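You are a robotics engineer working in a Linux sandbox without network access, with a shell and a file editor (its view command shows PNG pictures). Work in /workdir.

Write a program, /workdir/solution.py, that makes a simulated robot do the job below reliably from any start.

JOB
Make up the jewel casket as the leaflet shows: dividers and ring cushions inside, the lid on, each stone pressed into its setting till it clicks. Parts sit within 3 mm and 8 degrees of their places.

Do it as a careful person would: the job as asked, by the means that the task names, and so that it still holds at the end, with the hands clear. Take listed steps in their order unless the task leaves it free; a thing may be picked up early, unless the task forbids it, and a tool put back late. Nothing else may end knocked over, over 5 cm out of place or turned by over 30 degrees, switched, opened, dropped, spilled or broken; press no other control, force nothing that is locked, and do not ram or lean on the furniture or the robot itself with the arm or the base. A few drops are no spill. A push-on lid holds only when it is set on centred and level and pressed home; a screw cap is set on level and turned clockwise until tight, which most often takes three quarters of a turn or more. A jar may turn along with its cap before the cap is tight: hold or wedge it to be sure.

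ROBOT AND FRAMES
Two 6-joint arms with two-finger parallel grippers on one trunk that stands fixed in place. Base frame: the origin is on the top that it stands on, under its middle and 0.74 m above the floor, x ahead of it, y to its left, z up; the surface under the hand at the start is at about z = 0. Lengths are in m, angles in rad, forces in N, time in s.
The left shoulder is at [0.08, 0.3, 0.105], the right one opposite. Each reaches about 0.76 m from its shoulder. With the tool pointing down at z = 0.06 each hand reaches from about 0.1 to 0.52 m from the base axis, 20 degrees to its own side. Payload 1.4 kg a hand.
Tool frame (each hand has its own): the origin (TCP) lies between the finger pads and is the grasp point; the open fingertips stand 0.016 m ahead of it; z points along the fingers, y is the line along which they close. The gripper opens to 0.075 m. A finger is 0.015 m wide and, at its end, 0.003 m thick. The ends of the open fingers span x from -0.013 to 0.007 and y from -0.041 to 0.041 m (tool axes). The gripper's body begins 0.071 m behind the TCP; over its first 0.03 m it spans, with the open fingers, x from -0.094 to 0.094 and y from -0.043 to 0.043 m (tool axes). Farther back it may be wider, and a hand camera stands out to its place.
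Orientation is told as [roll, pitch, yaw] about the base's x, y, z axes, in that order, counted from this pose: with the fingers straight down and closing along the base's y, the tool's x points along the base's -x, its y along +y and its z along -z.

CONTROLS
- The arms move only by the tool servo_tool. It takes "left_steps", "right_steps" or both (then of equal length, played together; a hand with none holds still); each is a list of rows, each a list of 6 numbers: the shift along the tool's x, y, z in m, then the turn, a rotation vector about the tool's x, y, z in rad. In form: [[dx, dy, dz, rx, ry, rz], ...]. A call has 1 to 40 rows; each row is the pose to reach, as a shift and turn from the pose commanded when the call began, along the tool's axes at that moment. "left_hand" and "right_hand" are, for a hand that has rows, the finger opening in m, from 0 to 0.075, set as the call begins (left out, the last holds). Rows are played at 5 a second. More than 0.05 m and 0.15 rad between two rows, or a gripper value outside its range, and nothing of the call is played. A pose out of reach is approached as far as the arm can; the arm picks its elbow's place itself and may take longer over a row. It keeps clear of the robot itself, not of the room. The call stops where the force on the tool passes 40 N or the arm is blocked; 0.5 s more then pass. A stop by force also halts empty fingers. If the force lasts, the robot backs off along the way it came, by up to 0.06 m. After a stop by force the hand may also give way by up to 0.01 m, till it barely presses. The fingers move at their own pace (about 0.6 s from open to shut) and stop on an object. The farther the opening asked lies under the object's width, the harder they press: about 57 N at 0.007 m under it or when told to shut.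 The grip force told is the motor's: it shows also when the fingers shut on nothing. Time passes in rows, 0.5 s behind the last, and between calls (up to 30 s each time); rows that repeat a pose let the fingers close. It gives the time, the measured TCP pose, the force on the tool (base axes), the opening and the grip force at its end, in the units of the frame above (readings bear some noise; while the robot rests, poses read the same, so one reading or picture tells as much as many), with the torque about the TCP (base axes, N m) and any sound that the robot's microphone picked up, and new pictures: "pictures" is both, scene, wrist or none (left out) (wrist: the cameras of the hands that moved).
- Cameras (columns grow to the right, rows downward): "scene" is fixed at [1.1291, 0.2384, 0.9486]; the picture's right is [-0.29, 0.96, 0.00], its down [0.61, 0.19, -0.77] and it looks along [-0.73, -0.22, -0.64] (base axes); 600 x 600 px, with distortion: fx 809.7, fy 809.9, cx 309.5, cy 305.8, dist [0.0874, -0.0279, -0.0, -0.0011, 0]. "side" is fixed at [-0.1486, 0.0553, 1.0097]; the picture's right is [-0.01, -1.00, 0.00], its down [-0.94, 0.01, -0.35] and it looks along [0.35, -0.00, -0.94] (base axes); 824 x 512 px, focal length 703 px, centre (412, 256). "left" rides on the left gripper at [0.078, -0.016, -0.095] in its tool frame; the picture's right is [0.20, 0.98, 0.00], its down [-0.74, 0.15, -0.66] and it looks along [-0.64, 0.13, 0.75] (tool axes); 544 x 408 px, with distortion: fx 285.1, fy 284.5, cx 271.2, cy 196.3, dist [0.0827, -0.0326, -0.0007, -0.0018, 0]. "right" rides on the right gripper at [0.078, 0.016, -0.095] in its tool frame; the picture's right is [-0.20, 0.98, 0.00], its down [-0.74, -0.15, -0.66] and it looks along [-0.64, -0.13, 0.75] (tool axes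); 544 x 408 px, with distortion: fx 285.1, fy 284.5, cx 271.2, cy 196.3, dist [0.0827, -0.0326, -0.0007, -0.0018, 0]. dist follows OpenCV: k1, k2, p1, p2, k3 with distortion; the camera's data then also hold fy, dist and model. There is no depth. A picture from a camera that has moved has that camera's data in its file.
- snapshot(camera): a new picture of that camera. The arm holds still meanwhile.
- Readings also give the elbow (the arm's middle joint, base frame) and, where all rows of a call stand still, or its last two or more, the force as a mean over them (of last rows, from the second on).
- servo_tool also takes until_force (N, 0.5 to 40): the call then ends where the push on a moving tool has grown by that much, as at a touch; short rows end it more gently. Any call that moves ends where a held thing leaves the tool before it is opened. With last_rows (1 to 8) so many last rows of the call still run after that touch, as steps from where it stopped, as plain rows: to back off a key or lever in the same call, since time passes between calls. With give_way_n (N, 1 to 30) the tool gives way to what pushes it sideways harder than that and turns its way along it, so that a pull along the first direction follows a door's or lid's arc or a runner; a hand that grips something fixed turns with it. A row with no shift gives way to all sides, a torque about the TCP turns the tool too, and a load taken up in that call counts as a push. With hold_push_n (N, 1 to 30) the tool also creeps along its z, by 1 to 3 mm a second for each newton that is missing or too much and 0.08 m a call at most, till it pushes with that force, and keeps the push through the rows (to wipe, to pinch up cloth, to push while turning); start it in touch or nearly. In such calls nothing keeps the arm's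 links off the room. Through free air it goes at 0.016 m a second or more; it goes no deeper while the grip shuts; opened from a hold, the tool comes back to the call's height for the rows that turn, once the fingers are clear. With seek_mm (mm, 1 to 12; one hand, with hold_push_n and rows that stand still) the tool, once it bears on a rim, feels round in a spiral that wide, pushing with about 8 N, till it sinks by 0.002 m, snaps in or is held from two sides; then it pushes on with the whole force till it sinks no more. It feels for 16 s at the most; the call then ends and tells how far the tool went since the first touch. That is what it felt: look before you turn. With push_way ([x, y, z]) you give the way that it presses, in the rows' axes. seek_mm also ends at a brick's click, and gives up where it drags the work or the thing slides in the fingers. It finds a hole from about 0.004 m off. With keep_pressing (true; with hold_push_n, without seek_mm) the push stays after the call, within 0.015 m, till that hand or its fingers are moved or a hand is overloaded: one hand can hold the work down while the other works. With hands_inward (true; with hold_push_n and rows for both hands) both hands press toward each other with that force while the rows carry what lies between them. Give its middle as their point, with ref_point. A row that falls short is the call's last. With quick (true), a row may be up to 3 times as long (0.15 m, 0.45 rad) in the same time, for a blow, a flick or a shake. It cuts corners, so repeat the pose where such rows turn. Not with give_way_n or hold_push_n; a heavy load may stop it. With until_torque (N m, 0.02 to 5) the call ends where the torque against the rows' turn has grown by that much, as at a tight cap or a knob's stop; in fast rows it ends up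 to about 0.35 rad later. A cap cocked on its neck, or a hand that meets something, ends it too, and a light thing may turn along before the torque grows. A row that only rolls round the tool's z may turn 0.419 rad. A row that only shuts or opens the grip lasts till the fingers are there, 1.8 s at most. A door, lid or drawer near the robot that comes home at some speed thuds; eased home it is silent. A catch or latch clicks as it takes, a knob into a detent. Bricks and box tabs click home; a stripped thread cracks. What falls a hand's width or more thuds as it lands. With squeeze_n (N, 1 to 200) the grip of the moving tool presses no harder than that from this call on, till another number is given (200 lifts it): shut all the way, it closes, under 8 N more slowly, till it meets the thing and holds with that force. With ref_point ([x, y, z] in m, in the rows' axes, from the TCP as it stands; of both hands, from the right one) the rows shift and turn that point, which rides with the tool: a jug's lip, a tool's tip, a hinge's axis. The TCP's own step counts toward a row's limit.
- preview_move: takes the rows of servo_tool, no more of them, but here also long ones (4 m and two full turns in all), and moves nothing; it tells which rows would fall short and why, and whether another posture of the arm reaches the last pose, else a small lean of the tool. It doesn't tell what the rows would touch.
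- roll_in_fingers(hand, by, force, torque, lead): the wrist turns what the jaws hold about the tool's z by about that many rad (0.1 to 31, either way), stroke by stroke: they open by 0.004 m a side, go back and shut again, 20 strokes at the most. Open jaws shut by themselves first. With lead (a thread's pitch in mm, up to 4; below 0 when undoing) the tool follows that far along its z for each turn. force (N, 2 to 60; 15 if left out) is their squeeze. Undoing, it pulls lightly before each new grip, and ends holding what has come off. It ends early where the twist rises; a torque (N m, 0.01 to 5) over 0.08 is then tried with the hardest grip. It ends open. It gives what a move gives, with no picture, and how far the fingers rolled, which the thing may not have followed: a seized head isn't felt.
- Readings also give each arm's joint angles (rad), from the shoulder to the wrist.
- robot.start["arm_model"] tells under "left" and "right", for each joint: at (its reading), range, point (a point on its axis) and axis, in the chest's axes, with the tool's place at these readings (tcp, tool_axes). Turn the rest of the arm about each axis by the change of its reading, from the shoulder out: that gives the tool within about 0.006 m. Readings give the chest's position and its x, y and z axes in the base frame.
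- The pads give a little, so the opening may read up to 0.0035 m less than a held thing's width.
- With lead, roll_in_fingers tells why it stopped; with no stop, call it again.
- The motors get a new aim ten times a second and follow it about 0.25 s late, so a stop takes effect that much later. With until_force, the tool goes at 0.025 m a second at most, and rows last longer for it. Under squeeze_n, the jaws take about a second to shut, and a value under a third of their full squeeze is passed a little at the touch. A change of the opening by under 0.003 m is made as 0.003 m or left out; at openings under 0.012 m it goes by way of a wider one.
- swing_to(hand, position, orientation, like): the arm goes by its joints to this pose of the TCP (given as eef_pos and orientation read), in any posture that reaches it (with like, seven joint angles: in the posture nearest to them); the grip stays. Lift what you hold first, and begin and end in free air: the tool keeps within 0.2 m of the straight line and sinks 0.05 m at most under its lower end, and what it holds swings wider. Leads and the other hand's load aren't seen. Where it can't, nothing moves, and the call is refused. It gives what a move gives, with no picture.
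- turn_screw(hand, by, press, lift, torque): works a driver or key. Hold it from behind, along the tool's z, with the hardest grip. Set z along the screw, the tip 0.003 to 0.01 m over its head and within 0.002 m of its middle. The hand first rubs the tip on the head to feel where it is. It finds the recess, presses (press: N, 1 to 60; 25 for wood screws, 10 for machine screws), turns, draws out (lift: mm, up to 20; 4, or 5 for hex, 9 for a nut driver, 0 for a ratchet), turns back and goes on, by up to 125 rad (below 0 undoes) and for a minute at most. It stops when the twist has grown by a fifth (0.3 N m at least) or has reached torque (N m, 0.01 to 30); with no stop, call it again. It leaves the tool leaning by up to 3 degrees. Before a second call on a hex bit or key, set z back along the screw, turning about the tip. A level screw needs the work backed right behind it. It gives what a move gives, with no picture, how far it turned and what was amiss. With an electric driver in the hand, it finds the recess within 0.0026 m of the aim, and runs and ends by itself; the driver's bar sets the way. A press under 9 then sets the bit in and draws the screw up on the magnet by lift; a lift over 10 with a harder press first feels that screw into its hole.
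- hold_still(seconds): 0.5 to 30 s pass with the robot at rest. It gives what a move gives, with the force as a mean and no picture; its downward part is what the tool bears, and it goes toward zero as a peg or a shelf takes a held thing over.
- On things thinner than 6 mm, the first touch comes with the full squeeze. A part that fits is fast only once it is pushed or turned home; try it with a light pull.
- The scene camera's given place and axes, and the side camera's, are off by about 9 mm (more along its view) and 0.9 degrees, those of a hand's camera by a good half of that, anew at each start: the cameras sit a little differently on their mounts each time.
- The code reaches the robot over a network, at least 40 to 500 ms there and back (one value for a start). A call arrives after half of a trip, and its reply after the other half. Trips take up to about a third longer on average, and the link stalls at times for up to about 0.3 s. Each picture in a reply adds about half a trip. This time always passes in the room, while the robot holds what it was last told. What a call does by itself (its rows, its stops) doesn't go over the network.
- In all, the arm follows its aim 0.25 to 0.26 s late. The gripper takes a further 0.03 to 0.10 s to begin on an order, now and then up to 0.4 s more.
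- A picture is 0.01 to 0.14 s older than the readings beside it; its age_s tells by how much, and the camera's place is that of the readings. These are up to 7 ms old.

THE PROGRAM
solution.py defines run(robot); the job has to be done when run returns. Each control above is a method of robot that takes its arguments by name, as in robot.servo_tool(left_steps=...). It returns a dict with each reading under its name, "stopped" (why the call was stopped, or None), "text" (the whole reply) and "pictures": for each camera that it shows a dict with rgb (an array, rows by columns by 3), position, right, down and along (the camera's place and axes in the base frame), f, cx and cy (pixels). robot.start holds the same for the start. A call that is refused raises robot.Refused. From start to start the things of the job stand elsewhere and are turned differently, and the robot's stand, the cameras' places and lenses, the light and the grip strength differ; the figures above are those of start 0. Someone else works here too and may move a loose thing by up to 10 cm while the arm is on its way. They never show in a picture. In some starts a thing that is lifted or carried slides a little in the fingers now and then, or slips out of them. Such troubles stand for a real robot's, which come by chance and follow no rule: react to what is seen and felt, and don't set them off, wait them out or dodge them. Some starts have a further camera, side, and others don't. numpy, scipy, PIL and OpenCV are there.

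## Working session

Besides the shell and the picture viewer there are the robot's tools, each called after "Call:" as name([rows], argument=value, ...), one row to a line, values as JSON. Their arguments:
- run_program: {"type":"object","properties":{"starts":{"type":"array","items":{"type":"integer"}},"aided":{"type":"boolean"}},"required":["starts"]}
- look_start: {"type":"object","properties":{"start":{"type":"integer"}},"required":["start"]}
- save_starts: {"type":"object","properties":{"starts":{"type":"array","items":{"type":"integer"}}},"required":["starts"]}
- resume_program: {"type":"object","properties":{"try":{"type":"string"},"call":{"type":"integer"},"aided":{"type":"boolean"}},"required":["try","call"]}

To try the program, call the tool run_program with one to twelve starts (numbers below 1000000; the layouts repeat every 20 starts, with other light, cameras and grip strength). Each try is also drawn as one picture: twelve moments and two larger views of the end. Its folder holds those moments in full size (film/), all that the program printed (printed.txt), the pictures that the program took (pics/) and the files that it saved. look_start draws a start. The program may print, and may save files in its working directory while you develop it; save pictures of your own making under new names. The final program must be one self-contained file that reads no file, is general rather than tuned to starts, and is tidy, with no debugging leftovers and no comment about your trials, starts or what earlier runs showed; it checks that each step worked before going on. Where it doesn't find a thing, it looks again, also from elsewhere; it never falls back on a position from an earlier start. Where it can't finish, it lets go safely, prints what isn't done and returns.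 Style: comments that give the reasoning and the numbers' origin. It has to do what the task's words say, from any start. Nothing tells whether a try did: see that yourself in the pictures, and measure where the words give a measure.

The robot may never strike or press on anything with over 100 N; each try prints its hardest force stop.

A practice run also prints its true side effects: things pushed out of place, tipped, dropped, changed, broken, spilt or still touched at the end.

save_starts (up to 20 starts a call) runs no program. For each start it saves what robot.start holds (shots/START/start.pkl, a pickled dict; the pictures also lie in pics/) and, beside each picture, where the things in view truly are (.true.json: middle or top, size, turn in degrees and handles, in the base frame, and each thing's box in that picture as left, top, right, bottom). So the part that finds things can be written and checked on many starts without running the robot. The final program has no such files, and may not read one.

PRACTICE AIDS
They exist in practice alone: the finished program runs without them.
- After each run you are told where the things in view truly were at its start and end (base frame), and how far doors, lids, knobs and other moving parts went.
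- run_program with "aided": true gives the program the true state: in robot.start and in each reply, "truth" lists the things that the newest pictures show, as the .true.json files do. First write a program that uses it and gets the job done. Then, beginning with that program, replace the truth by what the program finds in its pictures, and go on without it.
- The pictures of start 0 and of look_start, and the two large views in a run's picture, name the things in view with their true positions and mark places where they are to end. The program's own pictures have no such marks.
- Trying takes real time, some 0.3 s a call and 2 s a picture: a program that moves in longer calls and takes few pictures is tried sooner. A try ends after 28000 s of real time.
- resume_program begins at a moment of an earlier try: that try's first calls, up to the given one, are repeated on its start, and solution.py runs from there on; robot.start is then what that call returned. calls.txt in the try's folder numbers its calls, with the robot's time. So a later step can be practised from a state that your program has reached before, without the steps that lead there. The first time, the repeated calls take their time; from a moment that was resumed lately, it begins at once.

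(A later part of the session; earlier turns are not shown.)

```bash
cd /workdir; wc -l src/*; ls dev; ls runs 2>/dev/null | tail -5; ls
```

```text
   270 src/10_shapes.py
   297 src/20_vision.py
   150 src/25_blobs.py
   193 src/30_model.py
   349 src/40_arm.py
   367 src/50_parts.py
   314 src/60_bench.py
   198 src/70_planner.py
   336 src/80_job.py
  2474 total
ba.py
blocked.py
build.sh
common.py
data.py
dry.py
e1.py
ed.py
edge.py
err2.py
errm.py
explib.py
fing.py
fric.py
full.py
geo.py
jt.py
kin0.py
lg.py
lim.py
loc.py
logtail.py
mont.py
pics.py
poses.py
press.py
replay.py
selfc.py
selffit.py
slid.py
slips.py
snaps.py
spots.py
tr.sh
trace.py
x.py
x1.py
x2.py
x3.py
x4.py
x5.py
xb.py
023_start43
023_start44
023_start46
023_start47
023_start48
__pycache__
dev
pics
runs
shots
solution.py
src
start0
tmp
```

```bash
cd /workdir; cat src/80_job*
```

```text
# ---------------------------------------------------------------- the job

ATTEMPTS = 7  # for each part
ALL_ROUND = [np.r_[way, 0] for radius in (1.2, 2.5) for way in oval(radius, radius, 8)[[0, 4, 2, 6, 1, 5, 3, 7]] * MM]


class Job:
    """Fits the parts one by one. Each is taken, brought to its seat, put in and checked."""

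    def __init__(self, robot):
        self.bench = Bench(robot)
        self.planner = Planner(self.bench)
        self.last = None  # the part that was last worked on
        self.source = None  # the tool's pose when it was taken
        self.shunned = []

    def make_up(self):
        self.bench.survey()
        for kind in KIT:
            while self.bench.free_seats(kind):
                self._fit_one(kind)

    def _fit_one(self, kind):
        self.shunned, failures, stops = [], 0, 0
        while failures < ATTEMPTS and stops < ATTEMPTS:
            try:
                if failures:
                    self.free_hands()
                arm, part, direct = self._take(kind)
                if direct and self._bring_home(arm, part):
                    print(f'{kind.name}: fitted')
                    return
                stops += 1
                self._set_down(arm, part)
            except Trouble as trouble:
                print(f'{kind.name}: {trouble}')
                failures += 1
        raise Trouble(f'the {kind.name} could not be fitted')

    # ------------------------------------------------------------ taking a part

    def _next_part(self, kind):
        near = np.zeros(3) if self.last is None else self.last.middle
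        if self.bench.missing(kind):
            self.bench.search(kind, near)
        return min(self.bench.loose(kind), key=lambda part: part.doubts + length(part.middle - near))

    def _take(self, kind):
        """Looks at a part from the side and then from over the grip, until the grip that is best
        for what the views show is the one that the hand is over. Then takes it. If two views leave
        it unsure which way up the part lies, a third comes from yet another side."""
        bench, views = self.bench, []
        part = self.last = self._next_part(kind)
        note('take', None, None, kind=kind.name, at=part.middle * 1e3)  #D
        prospects = self.planner.prospects(part)
        arm = min(bench.arms, key=lambda arm: length(arm.foot - part.middle))
        for _ in range(9):
            pick = self.planner.pick(part, prospects, shunned=self.shunned)
            eyes = [view.eye for view in views]
            settled = len(views) > (1 if part.sure else 3)
            if pick:
                arm, over = pick.arm, raised(pick.tool, HOVER)
                note('  pick', arm, over, score=round(pick.score, 2), lean=round(pick.lean / DEG), gap=pick.gap * 1e3, part=part)  #D
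                if settled and self._is_over(pick):
                    self.shunned.append(pick)
                    return arm, part, self._grasp(pick, part) and pick.direct
                eyes.append(apply(over, arm.mount[:3, 3]))
            if pick and (settled or len(views) % 2):
                self.shunned.append(pick)
                bench.go(arm, over, gap=pick.gap)
                if self._is_over(pick):
                    self.shunned.pop()
            else:
                bench.go(arm, self.planner.side_view(arm, part, eyes), gap=WIDE_OPEN)
            views.append(bench.look(arm))
            if part not in bench.parts:
                raise Trouble('it is no longer where it was')
            if not bench.locate(part, views[-4:]):
                views = views[-1:] if bench.locate(part, views[-1:]) else []
        part.doubts += 1
        raise Trouble('no sure grip was found')

    @staticmethod
    def _is_over(pick):
        """Whether the hand is near enough for its calibration to hold all the way to the grip."""
        arm, over = pick.arm, raised(pick.tool, HOVER)
        return (length(over[:3, 3] - arm.tool[:3, 3]) < 12 * MM
                and angle_between(over, arm.tool) < 25 * DEG and abs(arm.gap - pick.gap) < 2.5 * MM)

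    def _grasp(self, pick, part):
        """Closes the fingers on a part and lifts it. Gives whether it lies flat between them."""
        arm = pick.arm
        tolerance = np.array([1.5, 3, 1] if part.kind in STONES else [2.5, 4, 1.5]) * MM
        for height in (11, 7, 7, 7):  # the arm may overshoot, and can only go down exactly
            arm.move(raised(pick.tool, height * MM), stride=0.01)
            if arm.lower(pick.tool) > 1.5 * MM:
                raise Trouble('the fingers came down on something')
            if (np.abs(apply(inverse(arm.tool), pick.tool[:3, 3])) < tolerance).all():
                break
        arm.set_gap(0, squeeze_n=part.kind.squeeze)
        note('  closed', arm, pick.tool, gap=round(arm.gap * 1e3, 1), width=pick.width * 1e3)  #D
        if not 0.4 * pick.width < arm.gap < pick.width + 3 * MM:
            found = 'something wider' if arm.gap > pick.width else 'nothing'
            arm.set_gap(pick.gap, squeeze_n=200)
            raise Trouble(f'the fingers closed on {found}')
        # Closing centres the part between the pads; along them, it stays where it lay.
        offset = to_twist(inverse(arm.tool) @ pick.tool) * (1, 0, 1, 0, 1, 0)
        arm.load, arm.load_gap = part, arm.gap
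        part.hold = from_twist(offset) @ inverse(pick.tool) @ part.place
        self.source = arm.tool
        self._check_hold(arm, part)  #D
        arm.move(raised(arm.tool, 20 * MM), stride=0.006)
        return arm.gap < pick.width + 0.5 * MM

    def _check_hold(self, arm, part):
        """Looks, and compares the part in the fingers with how it was taken."""
        view = self.bench.look(arm)
        seen = part.in_hand(self.bench.alone(part, view), arm.tool)
        note('  hold', None, None, part=part, slid=None if seen is None else np.r_[(apply(seen, part.kind.middle) - apply(part.hold, part.kind.middle)) * 1e3, to_twist(seen @ inverse(part.hold))[3:] / DEG], gap=round(arm.gap * 1e3, 1))  #D
        if seen is not None and part.kind is LID:
            part.hold = seen

    def _let_go(self, arm):
        """Opens the fingers a little, and rises."""
        arm.ease()
        part = arm.unload()
        arm.set_gap(max(arm.gap + RELEASE + 4 * MM * (part.kind is CUSHION), 0.013), squeeze_n=200)
        arm.move(raised(arm.tool, HOVER), stride=0.008)

    def _set_down(self, arm, part):
        """Sets a part on a free place of the mat, to be taken anew; failing that, where it was."""
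        for _ in range(3):
            tool = self.planner.stop(arm, part)
            on_mat = tool is not None
            tool = tool if on_mat else self.source
            note('set down', arm, tool, tilt=round(tilt_of(tool @ part.hold) / DEG), on_mat=on_mat)  #D
            self.bench.go(arm, raised(tool, HOVER))
            self._check_hold(arm, part)
            others = [thing for other in self.bench.parts if other is not part for thing in other.obstacles()]
            if clearance(tool @ part.hold, part.kind.corners, others) > 2 * MM:
                break
        if on_mat:
            tool = raised(tool, MAT_TOP - apply(tool @ part.hold, part.kind.corners)[:, 2].min())
        arm.move(raised(tool, 9 * MM), stride=0.01)
        arm.lower(raised(tool, -MM))
        self._let_go(arm)
        if on_mat and tilt_of(part.place) < 40 * DEG:
            part.place = level(part.place, MAT_TOP)
        self.shunned = []
        self.bench.look(arm)

    def free_hands(self):
        """After trouble: gets rid of what is held without dropping it, and rises."""
        for arm in sorted(self.bench.arms, key=lambda arm: arm.load is None):
            arm.ease()
            if arm.load is not None:
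                arm.rise()
                self._set_down(arm, arm.load)
            if arm.gap < 0.013:
                arm.set_gap(0.013, squeeze_n=200)
            arm.rise()

    # ------------------------------------------------------------ putting a part in

    def _bring_home(self, arm, part):
        """Puts the held part into a seat, unless it needs another grip. Gives whether it did.
        A divider is tried more often, since it stands poorly outside its clips."""
        for _ in range(5 if part.kind in DIVIDERS else 2):
            put = self.planner.put(arm, part)
            if put is None:
                break
            try:
                self._put_in(arm, part, put)
                return True
            except Trouble as trouble:
                if arm.load is None:
                    raise
                print(f'{part.kind.name}: {trouble}')
                arm.ease()
                arm.rise()
        return False

    def _put_in(self, arm, part, put):
        kind, bench = part.kind, self.bench

        def tool_at(height, along=0.0, pitch=0.0):
            """The tool's pose with the part this far from its seat, by the newest view."""
            return (bench.seat_pose(kind, put.seat) @ put.turn
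                    @ pose((along, 0, height), (0, pitch, 0)) @ inverse(part.hold))

        note('put', arm, put.tool, seat=put.seat)  #D
        drop = release_height(kind, part.hold)
        start = kind.lead + drop
        bench.go(arm, tool_at(start + 0.025))
        self._check_hold(arm, part)
        arm.move(tool_at(start + 9 * MM), stride=0.008)
        self._check_hold(arm, part)
        if kind in DIVIDERS:
            self._slot_divider(arm, part, tool_at)
        elif kind is CUSHION:
            if arm.lower(tool_at(drop), ALL_ROUND) > 3 * MM:
                raise Trouble('it does not go in between the dividers')
        elif kind is LID:
            if arm.lower(tool_at(0), ALL_ROUND) > 2 * MM:
                raise Trouble('it does not go into the rim')
            for force in (6, 12, 12, 6):
                arm.creep(tool_at(0), force)
        else:
            arm.heard = ''
            arm.lower(tool_at(1.5 * MM))  # the mouth of the setting holds it 1.8 mm over its seat
            self._press_till_click(arm, tool_at(0), 23)
        note('  in', arm, tool_at(0))  #D
        self._let_go(arm)
        self._confirm(arm, part, put)

    def _slot_divider(self, arm, part, tool_at):
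        """The divider is only 1 mm shorter than the casket, and the rim has no chamfer. So one end
        dips in first and is pushed to its wall; then the other end is sure to clear the rim.
        Further down, the ends find their slots between the ribs, again one after the other.
        Heights are counted from the seat: the rim is 30 mm over it, and the ribs 21.7 mm."""
        dip = 3.5 * MM / part.kind.size[0]
        end = max((1, -1), key=lambda end: arm.reach(tool_at(33 * MM, 0, end * dip)[None])[1][0])
        across = tool_at(0)[:3, 1]
        feel = [across * shift * MM for shift in (1.2, -1.2, 2.4, -2.4)]
        left = arm.lower(tool_at(29.5 * MM, -2.5 * MM * end, end * dip))
        if left > 1.5 * MM:
            raise Trouble('it does not clear the rim')
        for along, height in ((0, 29.5), (2, 29), (3.5, 28.7), (3.5, 28.4)):
            arm.creep(tool_at(height * MM + min(left, 0), along * MM * end, end * dip))
            note('      wall', arm, tool_at(29 * MM, 0, end * dip))  #D
        arm.lower(tool_at(27.5 * MM, 2 * MM * end, end * dip))  # lest that end rise over the rim
        if arm.lower(tool_at(25.5 * MM, 2 * MM * end, end * dip / 4)) > 1.5 * MM:
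            raise Trouble('it does not clear the rim')
        # With that end at its wall, the divider is half a millimetre off the middle.
        shift = (inverse(tool_at(0) @ part.hold) @ arm.tool @ part.hold)[0, 3] - 0.5 * MM * end
        part.hold = part.hold @ pose((-shift, 0, 0))
        arm.ease()
        self.bench.look(arm)
        for _ in range(2):  # the wall may have dragged it off the line of its slots
            arm.creep(tool_at(25 * MM, 0, end * dip / 4))
        for height, pitch, push in ((20.5, end * dip * 0.6, 1), (16, 0, 1), (0, 0, 3)):
            if arm.lower(tool_at(height * MM, 0, pitch), feel, push) > 2 * MM:
                raise Trouble('it does not go into its slots')

    @staticmethod
    def _press_till_click(arm, goal, most):
        """Presses harder and harder, in steps of 5 N. The robot itself stops at 40 N."""
        for force in range(3, most + 1, 5):
            if not arm.clicked:
                arm.creep(goal, force, RUBBING_LAG if force < 5 else MOST_LAG)
                note('      press', arm, goal, force=force, heard=arm.heard)  #D
        if not arm.clicked: note('  no click', arm, goal)  #D

    # ------------------------------------------------------------ checking a part

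    def _confirm(self, arm, part, put):
        """Counts a part as fitted once touch, sight or sound shows it in its seat."""
        seat = self.bench.seat_pose(part.kind, put.seat) @ put.turn
        if part.kind is LID:
            self._confirm_lid(arm, part, seat)
        elif part.kind in STONES:
            self._confirm_stone(arm, part, put.seat)
        else:
            part.place = seat
            excess = self._press_top(arm, part)
            if not -4 * MM < excess < 1.5 * MM:
                raise Trouble(f'its top is {excess / MM:.0f} mm off')
            part.place = seat
        part.seat = put.seat

    def _confirm_lid(self, arm, part, seat):
        if not part.locate([self.bench.look(arm)], [box(seat, 1, 1, -1, 0)]):
            raise Trouble('it is not to be seen on the casket')
        note('  lid', None, None, off=to_twist(inverse(seat) @ part.place) * np.r_[[1e3] * 3, [1 / DEG] * 3])  #D
        if length(part.place[:3, 3] - seat[:3, 3]) > 2.5 * MM or angle_between(part.place, seat) > 2 * DEG:
            raise Trouble('it does not sit in the rim')
        self.bench.lid = part

    def _confirm_stone(self, arm, part, seat):
        """If the fingertips met the bezel first, the stone has not clicked yet, or has popped out
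        again. It is then pressed on its top. If it lies at its full depth and stays silent under
        the hardest push, pulling at it would only lift the lid."""
        bench = self.bench
        for presses in range(3):
            part.seat, part.place = seat, bench.seat_pose(part.kind, seat)
            blob = part.blob_in(bench.alone(part, bench.look(arm)))
            note('  done', None, None, part=part, miss=blob and round(blob.miss(part.middle) * 1e3, 1))  #D
            if blob and arm.clicked:
                return
            if not blob or blob.miss(part.middle) > 3 * MM:
                break
            if presses < 2:
                part.seat = None
                excess = self._press_top(arm, part)
            elif excess < -0.5 * MM:
                print(f'{part.kind.name}: no click was heard, but it sits at its full depth')
                return
        part.seat = None
        raise Trouble('it has not clicked into its setting')

    def _press_top(self, arm, part):
        """Presses a part home with the fingertips. Gives how much higher than due its top was;
        the arm's flex makes that read 1 to 2 mm low."""
        gap = 0.016 if part.kind is CUSHION else 0.0
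        tool = self.planner.touch(arm, part, gap)
        arm.move(raised(tool, HOVER), stride=0.01, gap=gap)
        self.bench.look(arm)
        arm.move(raised(tool, 9 * MM), stride=0.01)
        arm.lower(raised(tool, -5 * MM), push=3)
        excess = arm.tool[2, 3] - tool[2, 3]
        note('  touch', arm, tool, across=round(abs(tool[:3, 1] @ part.place[:3, 0]), 2), excess=round(excess * 1e3, 1))  #D
        if part.kind in STONES:
            self._press_till_click(arm, tool, 33)
        arm.ease()
        arm.move(raised(arm.tool, HOVER), stride=0.01)
        return excess

    def undone(self):
        return [f'{len(self.bench.free_seats(kind))} x {kind.name}'
                for kind in KIT if self.bench.free_seats(kind)]


def run(robot):
    job = Job(robot)
    try:
        job.make_up()
    except (Trouble, robot.Refused) as trouble:
        print(f'Stopped, because {trouble}. Not fitted: {", ".join(job.undone())}.')
    try:
        job.free_hands()
        for arm in job.bench.arms:
            job.bench.park(arm)
    except (Trouble, robot.Refused) as trouble:
        print(f'The hands could not withdraw fully, because {trouble}.')
```

```bash
cd /workdir; cat src/60_bench.py src/70_planner.py
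```

```text
# ---------------------------------------------------------------- the bench

TABLE_CELLS = np.array(list(itertools.product(np.arange(-0.28, 0.29, 0.02),
                                              np.arange(-0.54, 0.55, 0.02), [MAT_TOP])))


class Bench:
    """What is known of the bench and the things on it, and the looking that keeps it known."""

    def __init__(self, robot):
        self.arms = [Arm(robot, 'right'), Arm(robot, 'left')]
        self.casket = np.eye(4)  # it has about 1 mm of play in its frame
        self.lid = None  # the part, once it is on the casket
        self.leaflet = None
        self.parts = []
        self.glimpses = []  # what looked like a part, but was too far off or not wholly in view
        self.clips = []

    def loose(self, kind):
        return [part for part in self.parts if part.kind is kind and part.seat is None]

    def free_seats(self, kind):
        taken = [part.seat for part in self.parts if part.kind is kind]
        return [seat for seat in range(len(kind.seats)) if seat not in taken]

    def seat_pose(self, kind, seat):
        return (self.lid.place if kind in STONES else self.casket) @ kind.seats[seat]

    def missing(self, kind):
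        return sum(part.doubts < 1 for part in self.loose(kind)) < len(self.free_seats(kind))

    # ------------------------------------------------------------ what is in the way

    def furniture(self):
        """The tall things. Until the leaflet is located, it counts as wide and near."""
        things = [box(self.arms[0].calibration.base, radius, None, 0, top)  # the robot's mast
                  for radius, top in ((50, 45), (40, 95), (22, 1000))]
        for arm in self.arms:
            things += [box(pose(arm.foot), 40, None, 0, 60), box(pose(arm.foot), 55, None, 60, 160)]
        place, half = (flat(0.135, 0), 300) if self.leaflet is None else (self.leaflet, 215)
        easel = place @ pose(turn=(0, LEAFLET_LEAN, 0)) @ pose((0.1, 0, 0))
        workbench = flat(0, 0.78)  # stands on the table, 0.27 m beyond the end of the mat
        return things + [box(easel, 102, half, -100, LEAFLET_LENGTH / MM),
                         box(workbench, 600, 200, 0, 165)]

    def floors(self):
        """The level tops that a part may rest on."""
        inside = (box(self.lid.place, 68, 46.65, -28, 8.5) if self.lid
                  else box(self.casket, 42, 64, 12, 16))
        return [TABLE_BOX, MAT_BOX, inside] + FRAME_BARS

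    def walls(self):
        return four_walls(self.casket, 47, 69, 5, 46)

    def obstacles(self, but=None):
        """All that stands still, but for one part."""
        parts = [part for part in self.parts if part is not but and part.hold is None]
        return (self.furniture() + self.floors() + self.walls() + self.clips
                + [obstacle for part in parts for obstacle in part.obstacles()])

    # ------------------------------------------------------------ moving the arms about

    def park(self, arm):
        """Brings an arm out to its own side, clear of the other one and of the workbench."""
        outward = 1 if arm.side == 'left' else -1
        aside = np.clip(0.5 - abs(arm.foot[1]), 0, 0.1) if arm.placed else 0.05
        place = tool_pose(arm.foot + (FREE_RADIUS, outward * aside, 0.16), outward * aside * 6)
        if length(arm.tool[:3, 3] - place[:3, 3]) > 0.03:
            arm.swing(arm.posture(place), self.furniture() if self.leaflet is not None else [])

    def make_way(self, arm):
        for other in self.arms:
            if other is not arm:
                self.park(other)

    def go(self, arm, target, **options):
        self.make_way(arm)
        arm.travel(target, self.furniture(), **options)

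    # ------------------------------------------------------------ looking

    def look(self, arm):
        """Takes a picture and learns all that it can tell."""
        view = arm.picture()
        clear = view
        if arm.load is not None:
            arm.load.place = arm.tool @ arm.load.hold
            clear = view.without([arm.load.corners], 8)
        self._track(arm, clear)
        view.camera = clear.camera
        if arm.load is not None:
            arm.load.place = arm.tool @ arm.load.hold
        self._follow_casket(clear)
        self._follow_parts(clear)
        return view

    def alone(self, part, view):
        """The view without the part's twins, whose patches of colour might merge with its own."""
        return view.without([other.corners for other in self.parts
                             if other.kind is part.kind and other is not part], 2)

    def locate(self, part, views):
        neighbours = self.walls() + self.clips + [
            obstacle for other in self.parts if other is not part for obstacle in other.obstacles(0)]
        return part.locate([self.alone(part, view) for view in views], self.floors(), neighbours)

    def _track(self, arm, view):
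        """Corrects the arm's calibration by the outlines of the mat and the frame. Two thirds of
        them usually match; if fewer do, the calibration may be worse than it believes."""
        untouched = all(part.seat is None and part.hold is None for part in self.parts)
        marks = [MAT, FRAME] + ([OPENING] + RIBS if untouched else [])
        ahead = carry_twist(pose(-apply(arm.tool, (0, 0, 0.05))))[:3]

        def fit_within(doubt):
            pixels = np.sqrt(np.linalg.eigvalsh(ahead @ doubt @ ahead.T).max()) * view.focal[0] / 0.2
            reaches = [reach for reach in (20, 14, 10) if reach < 5 * pixels] + [6, 4, 3, 2, 2]
            return Fit([view], marks, np.eye(4), doubt, reaches, hidden_on_bench)

        fit = fit_within(arm.calibration.doubt(arm.angles))
        if fit.share < 0.6:
            wider = fit_within(arm.calibration.doubt(arm.angles) * 30)
            note('    wider', None, None, share=round(fit.share, 2), wider=round(wider.share, 2))  #D
            if wider.share > fit.share + 0.2:
                fit = wider
                arm.calibration.covariance *= 30
        before = arm.tool  #D
        if fit.count > 30 and fit.share > 0.3:
            arm.calibration.correct(arm.angles, fit)
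            view.camera = arm.tool @ arm.mount
        note('    track', arm, before, n=fit.count, share=round(fit.share, 2))  #D

    def _follow_casket(self, view):
        """Fits the casket, or the lid on it, to this very view. What is left of the calibration's
        error then shifts hand and target alike."""
        covariance = spread((MM, MM, 0.4 * MM), np.array([0.15, 0.15, 0.6]) * DEG)
        fitted = [part for part in self.parts if part.seat is not None]
        if length(view.eye) > 0.3:
            return
        if self.lid:
            stones = [part.corners for part in fitted if part.kind in STONES]
            guess = level(self.lid.place, LID.seats[0][2, 3])
            fit = Fit([view.without(stones, 2)], BEZELS, guess, covariance, (5, 3, 2, 2))
        else:
            fit = Fit([view], [OPENING] + RIBS, level(self.casket, 0), covariance, (5, 3, 2, 2),
                      hidden_on_bench)
        note('    casket', None, None, lid=bool(self.lid), n=fit.count, share=round(fit.share, 2), at=to_twist(fit.place) * np.r_[[1e3] * 3, [1 / DEG] * 3])  #D
        if fit.count < 40 or fit.share < 0.35:
            return
        if self.lid:
            self.lid.place = fit.place
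        else:
            self.casket = fit.place
        for part in fitted:
            if part is not self.lid and (part.kind in STONES) == bool(self.lid):
                part.place = self.seat_pose(part.kind, part.seat)

    def _follow_parts(self, view):
        """Keeps the list of loose parts true, since someone may move them."""
        floors, screens = self.floors(), self.walls() + self.furniture()
        for part in [part for part in self.parts if part.seat is None and part.hold is None]:
            if part.follow(view, floors):
                part.misses = 0
            elif part.share_in_sight(view, self.obstacles(part)) > 0.8:
                part.misses += 2 if length(part.middle - view.eye) < 0.22 else 1
                if part.misses >= 2:
                    note('    lost', None, None, kind=part.kind.name, at=part.middle * 1e3)  #D
                    self.parts.remove(part)
        spotted = [part for kind in [CUSHION] + STONES if self.free_seats(kind)
                   for part in spot_lumps(view, kind, floors)]
        if any(self.missing(kind) for kind in DIVIDERS):
            spotted += spot_dividers(view)
        if self.missing(LID):
            spotted += spot_lid(view)
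        for part in spotted:
            if self._known(part, view) or any(screen.hides(part.middle, view.eye, 3 * MM)
                                              for screen in screens):
                continue
            if part.whole and part.confirm(view, floors):
                note('    new', None, None, kind=part.kind.name, at=part.middle * 1e3)  #D
                self._add(part)
            elif self._unexplained(part):
                note('    glimpse', None, None, kind=part.kind.name, at=part.middle * 1e3)  #D
                self.glimpses.append(part)

    def _unexplained(self, glimpse):
        return self.missing(glimpse.kind) and all(
            obstacle.distance(glimpse.middle) > 12 * MM
            for part in self.parts for obstacle in part.obstacles())

    def _known(self, part, view):
        """Whether what was spotted is a known part, or a mere reflection or shadow on one."""
        ray = unit(part.middle - view.eye)
        for other in self.parts:
            beside = length(np.cross(other.middle - view.eye, ray))
            if other.kind is part.kind and beside < min(other.kind.radius, 0.02) + 5 * MM:
                return True
            if (isinstance(part, Lump) and other.kind is not LID
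                    and other.obstacles()[0].hides(part.middle, view.eye)):
                return True
        return False

    def _add(self, part):
        part.doubts = 0.0 if self.missing(part.kind) else 0.9  # one too many, unless one was moved
        self.parts.append(part)
        if part.kind in DIVIDERS:  # it stands in two clips, which stay behind
            self.clips += [box(part.place @ flat(end * (part.kind.size[0] - 10 * MM), 0), 7, 8.5, 0, 8)
                           for end in (-1, 1)]

    # ------------------------------------------------------------ searching

    def _place(self, arm, view):
        """If a view shows the whole casket, the arm works in the bench frame from then on.
        Gives whether it does, and else where a part of the casket was glimpsed."""
        place, share = spot_casket(view, (0.3, 0))
        fit = Fit([view], [OPENING, FRAME], place, spread(0.01, 0.08), (14, 10, 7, 5, 3),
                  hidden_on_bench)
        if share > 0.6 and fit.share > 0.5:
            middle = apply(fit.place, UP * 0.03)
            arm.calibration.base = inverse(flat(*middle[:2], 0, yaw_of(fit.place)))
            arm.placed = True
            view.camera = arm.tool @ arm.mount
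            self._track(arm, view)
            arm.balance_colours(view)
        return arm.placed, [place[:3, 3]] if share > 0.15 else []

    def _find_casket(self, arm):
        """Looks for the casket, at first in the base frame."""
        # Both arms have to reach it, so it stands near the middle line, about 0.3 m ahead.
        guesses = ([apply(inverse(other.calibration.base), (0, 0, 0))
                    for other in self.arms if other.placed]
                   + [np.array([0.29, y, 0]) for y in (-0.07, 0.08, -0.22, 0.22)])
        for _ in range(9):
            angles = arm.aim_at(guesses.pop(0), 0.17) if guesses else None
            if angles is None:
                continue
            arm.swing(angles, [], gap=WIDE_OPEN)
            view = arm.picture()
            placed, hints = self._place(arm, view)
            if placed:
                return view
            guesses = hints + guesses
        raise Trouble(f'the {arm.side} camera did not find the casket')

    def _chances(self, view, points=TABLE_CELLS, size=15 * MM):
        """For each point, the chance that a view finds a part of this half length there. It has to
        show it whole. Up to 0.27 m away, nine in ten are recognised; at 0.37 m, hardly any."""
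        around = points + np.c_[oval(size, size, 6), np.zeros(6)][:, None]
        shown = view.shows(view.project(around), 10).all(0)
        for screen in [CASKET_BOX] + self.furniture():
            shown[shown] = ~screen.hides(points[shown], view.eye, 8 * MM)
        return shown * np.clip(9 * (0.37 - length(points - view.eye)), 0, 0.9)

    def _stands(self):
        """Postures all over the bench to look from, each with its arm and the view it would give."""
        furniture = self.furniture()
        for arm in self.arms:
            blank, hand = arm.blank_view(), arm.hand()
            for x, y, roll in itertools.product((-0.2, -0.13, -0.06, 0.02, 0.1),
                                                np.arange(-0.4, 0.41, 0.1), (-1.3, 0, 1.3)):
                aim = np.array([x, y, 0])
                angles = arm.aim_at(aim, 0.16, roll) if 0.13 < length(aim - arm.foot) < 0.46 else None
                if angles is not None and clearance(arm.calibration.tool(angles), hand, furniture) > 0.02:
                    view = copy.copy(blank)
                    view.camera = arm.calibration.tool(angles) @ arm.mount
                    yield arm, angles, view

    def _roam(self, weights):
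        """Moves one hand at a time to where it shows a glimpsed part, or else the most of what is
        still unseen, and yields its arm. The weights tell how much each cell of the table matters."""
        stands, arm = list(self._stands()), None
        chances = [self._chances(view) for _, _, view in stands]
        weights = weights * np.all([thing.distance(TABLE_CELLS) > 0 for thing in self.furniture()], 0)
        while stands:
            gains = np.array(chances) @ weights / weights.sum()
            self.glimpses = [part for part in self.glimpses if self._unexplained(part)]
            if self.glimpses:
                part = self.glimpses.pop()
                gains += [self._chances(view, part.middle[None], part.kind.size[0])[0] * 5
                          for _, _, view in stands]
            best = np.argmax(gains * [1.5 if other is arm else 1 for other, _, _ in stands])
            arm, angles, _ = stands.pop(best)
            weights = weights * (1 - chances.pop(best))
            self.make_way(arm)
            arm.swing(angles, self.furniture(), gap=WIDE_OPEN)
            yield arm

    def survey(self):
        """Locates the casket, the leaflet and, as far as possible, every part."""
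        views = []
        for arm in self.arms:
            views.append(self._find_casket(arm))
            self.park(arm)
        stops = self._roam(0.05 + (np.abs(TABLE_CELLS[:, :2]) < (0.2, 0.4)).all(1))
        for arm in itertools.islice(stops, 8):
            views.append(arm.picture())
            self._track(arm, views[-1])
        self.leaflet = spot_leaflet(views)
        for view in views:
            self._follow_parts(view)
        for _ in range(14):
            if any(self.missing(kind) for kind in KIT):
                self.look(next(stops))

    def search(self, kind, near):
        """Looks for a part that is not where it was, from there outward. With others of its kind
        at hand, the search is only to learn whether it lies in their way, and ends sooner."""
        stops = self._roam(1 / (0.1 + length(TABLE_CELLS - near)) ** 3)
        for _ in range(5 if self.loose(kind) else 24):
            if self.missing(kind):
                self.look(next(stops))
        if not self.loose(kind):
            raise Trouble(f'no {kind.name} is to be seen')


# ---------------------------------------------------------------- choosing grips and places

MOST_LEAN = 43 * DEG  # beyond it, the gripper's body reaches as low as the fingertips
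SPARES = (16 * MM, 7 * MM)  # how much wider than a part the fingers open: if there is room, if not
RELEASE = 6 * MM  # how much wider they open to let go
HOVER = 30 * MM  # the height over a part or a seat from which the hand takes its aim

Pick = collections.namedtuple('Pick', 'score arm tool width gap direct lean')
Put = collections.namedtuple('Put', 'tool seat turn')


def lean_in(hold):
    """The angle between the fingers and the upright of the part that they hold."""
    return np.arccos(np.clip(-hold[..., 2, 2], -1, 1))


def release_height(kind, hold):
    """How high over its seat a part is let go. The fingers find no room beside a cushion, so
    they stay 2 mm over the dividers, and it falls the rest of the way."""
    tips = apply(inverse(hold), [(7 * MM, 0, FINGERTIP), (-5 * MM, 0, FINGERTIP)])[..., 2].min(-1)
    return (LONG_DIVIDER.size[2] + 2 * MM - tips) * (kind is CUSHION)


class Planner:
    """Chooses the arm, the grip and the place. A part that one grip cannot bring home, because it
    lies on its side or out of one arm's reach, is set down on the mat on its way."""

    def __init__(self, bench):
        self.bench = bench

    @staticmethod
    def rate(arm, tools, gap, lead, obstacles):
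        """Rates tool poses up to 1, by the room that the joints and the hand have left, and
        as -inf where they have too little, there or a lead higher up."""
        scores = np.full(len(tools), -np.inf)
        index = np.flatnonzero(tools[:, 2, 2] < -np.cos(MOST_LEAN))
        if len(index):
            margins = np.minimum(*(arm.reach(raised(tools[index], up), gap)[1] for up in (0, lead)))
            index, margins = index[margins > LIMIT_MARGIN], margins[margins > LIMIT_MARGIN]
        if len(index):
            hand = arm.hand(gap)
            tips = apply(tools[index], (0, 0, FINGERTIP))[:, 2].min()
            # Heights are known best, so the fingertips may come closer to what lies below them.
            below = clearance(tools[index], hand, [o for o in obstacles if o.top < tips], 2 * MM)
            beside = clearance(tools[index], hand, [o for o in obstacles if o.top >= tips], 8 * MM)
            quality = np.min([margins / 0.15, beside / (8 * MM), np.minimum(below / (2 * MM) + 0.2, 1)], 0)
            scores[index] = np.where(np.minimum(below, beside) > 0.8 * MM, quality, -np.inf)
        return scores

    def _rate_puts(self, arm, part, holds, widths):
        """Tool poses and their scores for each hold, free seat and turn of the part."""
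        kind, bench = part.kind, self.bench
        seats = bench.free_seats(kind)
        goals = np.array([bench.seat_pose(kind, seat) for seat in seats])[:, None] @ kind.turns
        holds = holds[:, None, None]
        tools = raised(goals @ inverse(holds), release_height(kind, holds))
        scores = self.rate(arm, tools.reshape(-1, 4, 4), max(widths) + RELEASE, kind.lead,
                           bench.obstacles(part)).reshape(tools.shape[:3])
        # The lid's pinch is weak against twisting, and the others' against a push from aside.
        scores[lean_in(holds[:, 0, 0]) > 25 * DEG] = -np.inf
        # Stretched out, the arm moves in jerks of some millimetres.
        scores -= 4 * np.maximum(length((tools[..., :3, 3] - arm.foot)[..., :2]) - 0.38, 0)
        return tools, scores, seats

    def put(self, arm, part):
        """The best way to a seat with the part held as it is, or None."""
        if abs(part.hold[1, 2]) > np.sin(6 * DEG):
            return None
        tools, scores, seats = self._rate_puts(arm, part, part.hold[None], [arm.gap + MM])
        seat, turn = np.unravel_index(scores.argmax(), scores.shape[1:])
        if not np.isfinite(scores.max()):
            return None
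        return Put(tools[0, seat, turn], seats[seat], part.kind.turns[turn])

    def prospects(self, part):
        """For each arm and grip, the score of the best way to a seat."""
        grips = part.kind.grips
        fine = [k for k, grip_ in enumerate(grips) if not grip_.rough and lean_in(grip_.pose) < 25 * DEG]
        holds = inverse(np.array([grips[k].pose for k in fine]))
        prospects = {arm: np.full(len(grips), -np.inf) for arm in self.bench.arms}
        for arm in self.bench.arms:
            scores = self._rate_puts(arm, part, holds, [grips[k].width for k in fine])[1]
            prospects[arm][fine] = scores.max((1, 2))
        return prospects

    def pick(self, part, prospects, place=None, shunned=()):
        """The best way to take a part where it lies or would lie, or None. Ways like the shunned
        picks, which have failed, come last."""
        kind, obstacles = part.kind, self.bench.obstacles(part)
        place = part.place if place is None else place
        poses, widths, _, faults = (np.array(column) for column in zip(*kind.grips))
        picks = []
        for arm, spare, width in itertools.product(self.bench.arms, SPARES, set(widths)):
            if length(place[:3, 3] - arm.foot) > 0.62:
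                continue
            own = np.tile(np.flatnonzero(widths == width), len(kind.turns))
            tools = place @ np.repeat(kind.turns, (widths == width).sum(), 0) @ poses[own]
            scores = self.rate(arm, tools, width + spare, 12 * MM, obstacles)
            direct = np.isfinite(prospects[arm][own])
            scores = np.where(direct, np.minimum(scores, prospects[arm][own]) + 3, scores)
            scores -= faults[own] + 0.3 * (spare < SPARES[0])
            scores -= 0.12 * np.minimum(angle_between(arm.tool, tools), 1)  # saves turning about
            for failed in shunned:
                scores -= 2 * (failed.arm is arm) * (angle_between(failed.tool, tools) < 20 * DEG)
            k = scores.argmax()
            picks.append(Pick(scores[k], arm, tools[k], width, width + spare, direct[k],
                              lean_in(poses[own[k]])))
        best = max(picks, key=lambda pick: pick.score, default=None)
        return best if best and np.isfinite(best.score) else None

    def _free_spots(self, part, arms):
        """Places on the mat with room for a part, those that both arms reach easily first."""
        spots = np.array(list(itertools.product(np.arange(-0.1, 0.101, 0.02),
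                                                np.arange(-0.28, 0.281, 0.02), [MAT_TOP + 5 * MM])))
        reach = length(part.kind.size[:2])
        room = np.min([obstacle.distance(spots) for obstacle in self.bench.obstacles(part)
                       if obstacle.top > MAT_TOP + MM], 0) - reach
        inside = (MAT_HALF - np.abs(spots[:, :2])).min(1) - reach
        strain = np.max([np.abs(length(spots - arm.foot) - 0.28) for arm in arms], 0)
        order = np.argsort(strain - 2 * np.minimum(room, 0.04))
        return [spots[k] * (1, 1, 0) for k in order if room[k] > 8 * MM and inside[k] > 0]

    def stop(self, arm, part):
        """The tool pose at which to set the held part down so that its next grip is a better one.

        Let go with up to 32 degrees of tilt, a stone or cushion falls on its foot (it tips over at
        about 45). If the hand cannot lean far enough for that, the part is laid on its side.
        """
        kind, prospects = part.kind, self.prospects(part)
        finishers = [other for other in self.bench.arms if np.isfinite(prospects[other]).any()]
        pitches = np.arange(-42, 43, 3) * DEG
        tilts = tilt_of(np.array([tool_pose((0, 0, 0), 0, pitch) for pitch in pitches]) @ part.hold)
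        costs = np.where(tilts < (32 if len(kind.rests) > 1 else 6) * DEG, tilts,
                         1 + np.abs(tilts - 90 * DEG) if len(kind.rests) > 1 else np.inf)
        turned = np.array([[tool_pose((0, 0, 0), yaw, pitch) for pitch in pitches]
                           for yaw in np.arange(0, 360, 20) * DEG]).reshape(-1, 4, 4)
        costs, held = np.tile(costs, len(turned) // len(pitches)), turned @ part.hold
        shifts = -apply(held, kind.middle)
        shifts[:, 2] = MAT_TOP - apply(held, kind.corners)[..., 2].min(1)
        helper = arm if arm in finishers or not finishers else finishers[0]
        options, obstacles = [], self.bench.obstacles(part)
        for spot in self._free_spots(part, [arm, helper])[:40:2]:
            tools = pose(spot + shifts) @ turned
            scores = self.rate(arm, tools, arm.gap + RELEASE + MM, 8 * MM, obstacles) / 6 - costs
            for k in np.argsort(-scores)[:12:3]:
                if not np.isfinite(scores[k]):
                    break
                lying = tools[k] @ part.hold
                upright = costs[k] < 1
                rest = flat(*spot[:2], MAT_TOP, yaw_of(lying)) if upright else lying
                pick = self.pick(part, prospects, rest)
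                if pick:
                    good = pick.direct if upright else pick.lean < 66 * DEG
                    options.append((scores[k] + good + 0.2 * min(pick.score - 3 * pick.direct, 0.5), tools[k]))
                    if good and upright and pick.score > 3.3 and scores[k] + costs.min() > -0.25:
                        return tools[k]
            if len(options) >= 24:
                break
        return max(options, key=lambda option: option[0])[1] if options else None

    def touch(self, arm, part, gap):
        """The tool pose that sets the fingertips on the middle of a seated part's top. On a divider
        they stand beside the crossing, and crosswise, since they would slide off its edge."""
        top, along = apply(part.place, UP * part.kind.size[2]), part.place[:3, 0] * (part.kind in DIVIDERS)
        tools = np.array([tool_pose(top + along * side * MM, yaw, pitch) for side in (-11, 11)
                          for yaw in np.arange(0, 360, 15) * DEG for pitch in np.arange(-24, 25, 6) * DEG])
        tools = pose(tools[:, :3, 3] - apply(tools, (MM, 0, FINGERTIP))) @ tools
        tools = raised(tools, top[2] - apply(tools, arm.hand(gap))[..., 2].min(1))
        others = [thing for thing in self.bench.obstacles(part) if thing.top > top[2] + 4 * MM]
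        scores = (self.rate(arm, tools, gap, 12 * MM, others) - 3 * lean_in(tools)
                  + 2 * np.minimum(np.abs(tools[:, :3, 1] @ along), 0.75)
                  - angle_between(arm.tool, tools) / 4 - 5 * length(tools[:, :3, 3] - arm.tool[:3, 3]))
        if not np.isfinite(scores.max()):
            raise Trouble('the fingers cannot get at its top')
        return tools[scores.argmax()]

    def side_view(self, arm, part, eyes, elevation=33 * DEG):
        """A tool pose from which the camera sees a part close, from low down, and from another side
        than the given eyes do. Outlines from two sides tell how the part lies."""
        obstacles, others = self.bench.obstacles(), self.bench.obstacles(part)
        tools = np.array([pose(part.middle, UP * yaw) @ tool_pose((-back, 0, height), 0, pitch)
                          for yaw in np.arange(0, 360, 20) * DEG for back in (0, 0.03)
                          for height in (0.04, 0.06, 0.085)
                          for pitch in np.array([-34, -20, 0, 20]) * DEG])
        scores = self.rate(arm, tools, WIDE_OPEN, 0, obstacles)
        scores[clearance(tools, arm.hand(), obstacles) < 0.012] = -np.inf
        view = arm.blank_view()
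        for k in np.flatnonzero(np.isfinite(scores)):
            view.camera = tools[k] @ arm.mount
            sight = view.eye - part.middle
            apart = min([length(unit(sight) - unit(eye - part.middle)) for eye in eyes] + [0.85])
            scores[k] = (scores[k] / 2 + apart - abs(np.arcsin(unit(sight)[2]) - elevation)
                         - 3 * length(sight) + 2 * part.share_in_sight(view, others))
        if not np.isfinite(scores.max()):
            raise Trouble(f'no camera gets near the {part.kind.name}')
        return tools[scores.argmax()]
```

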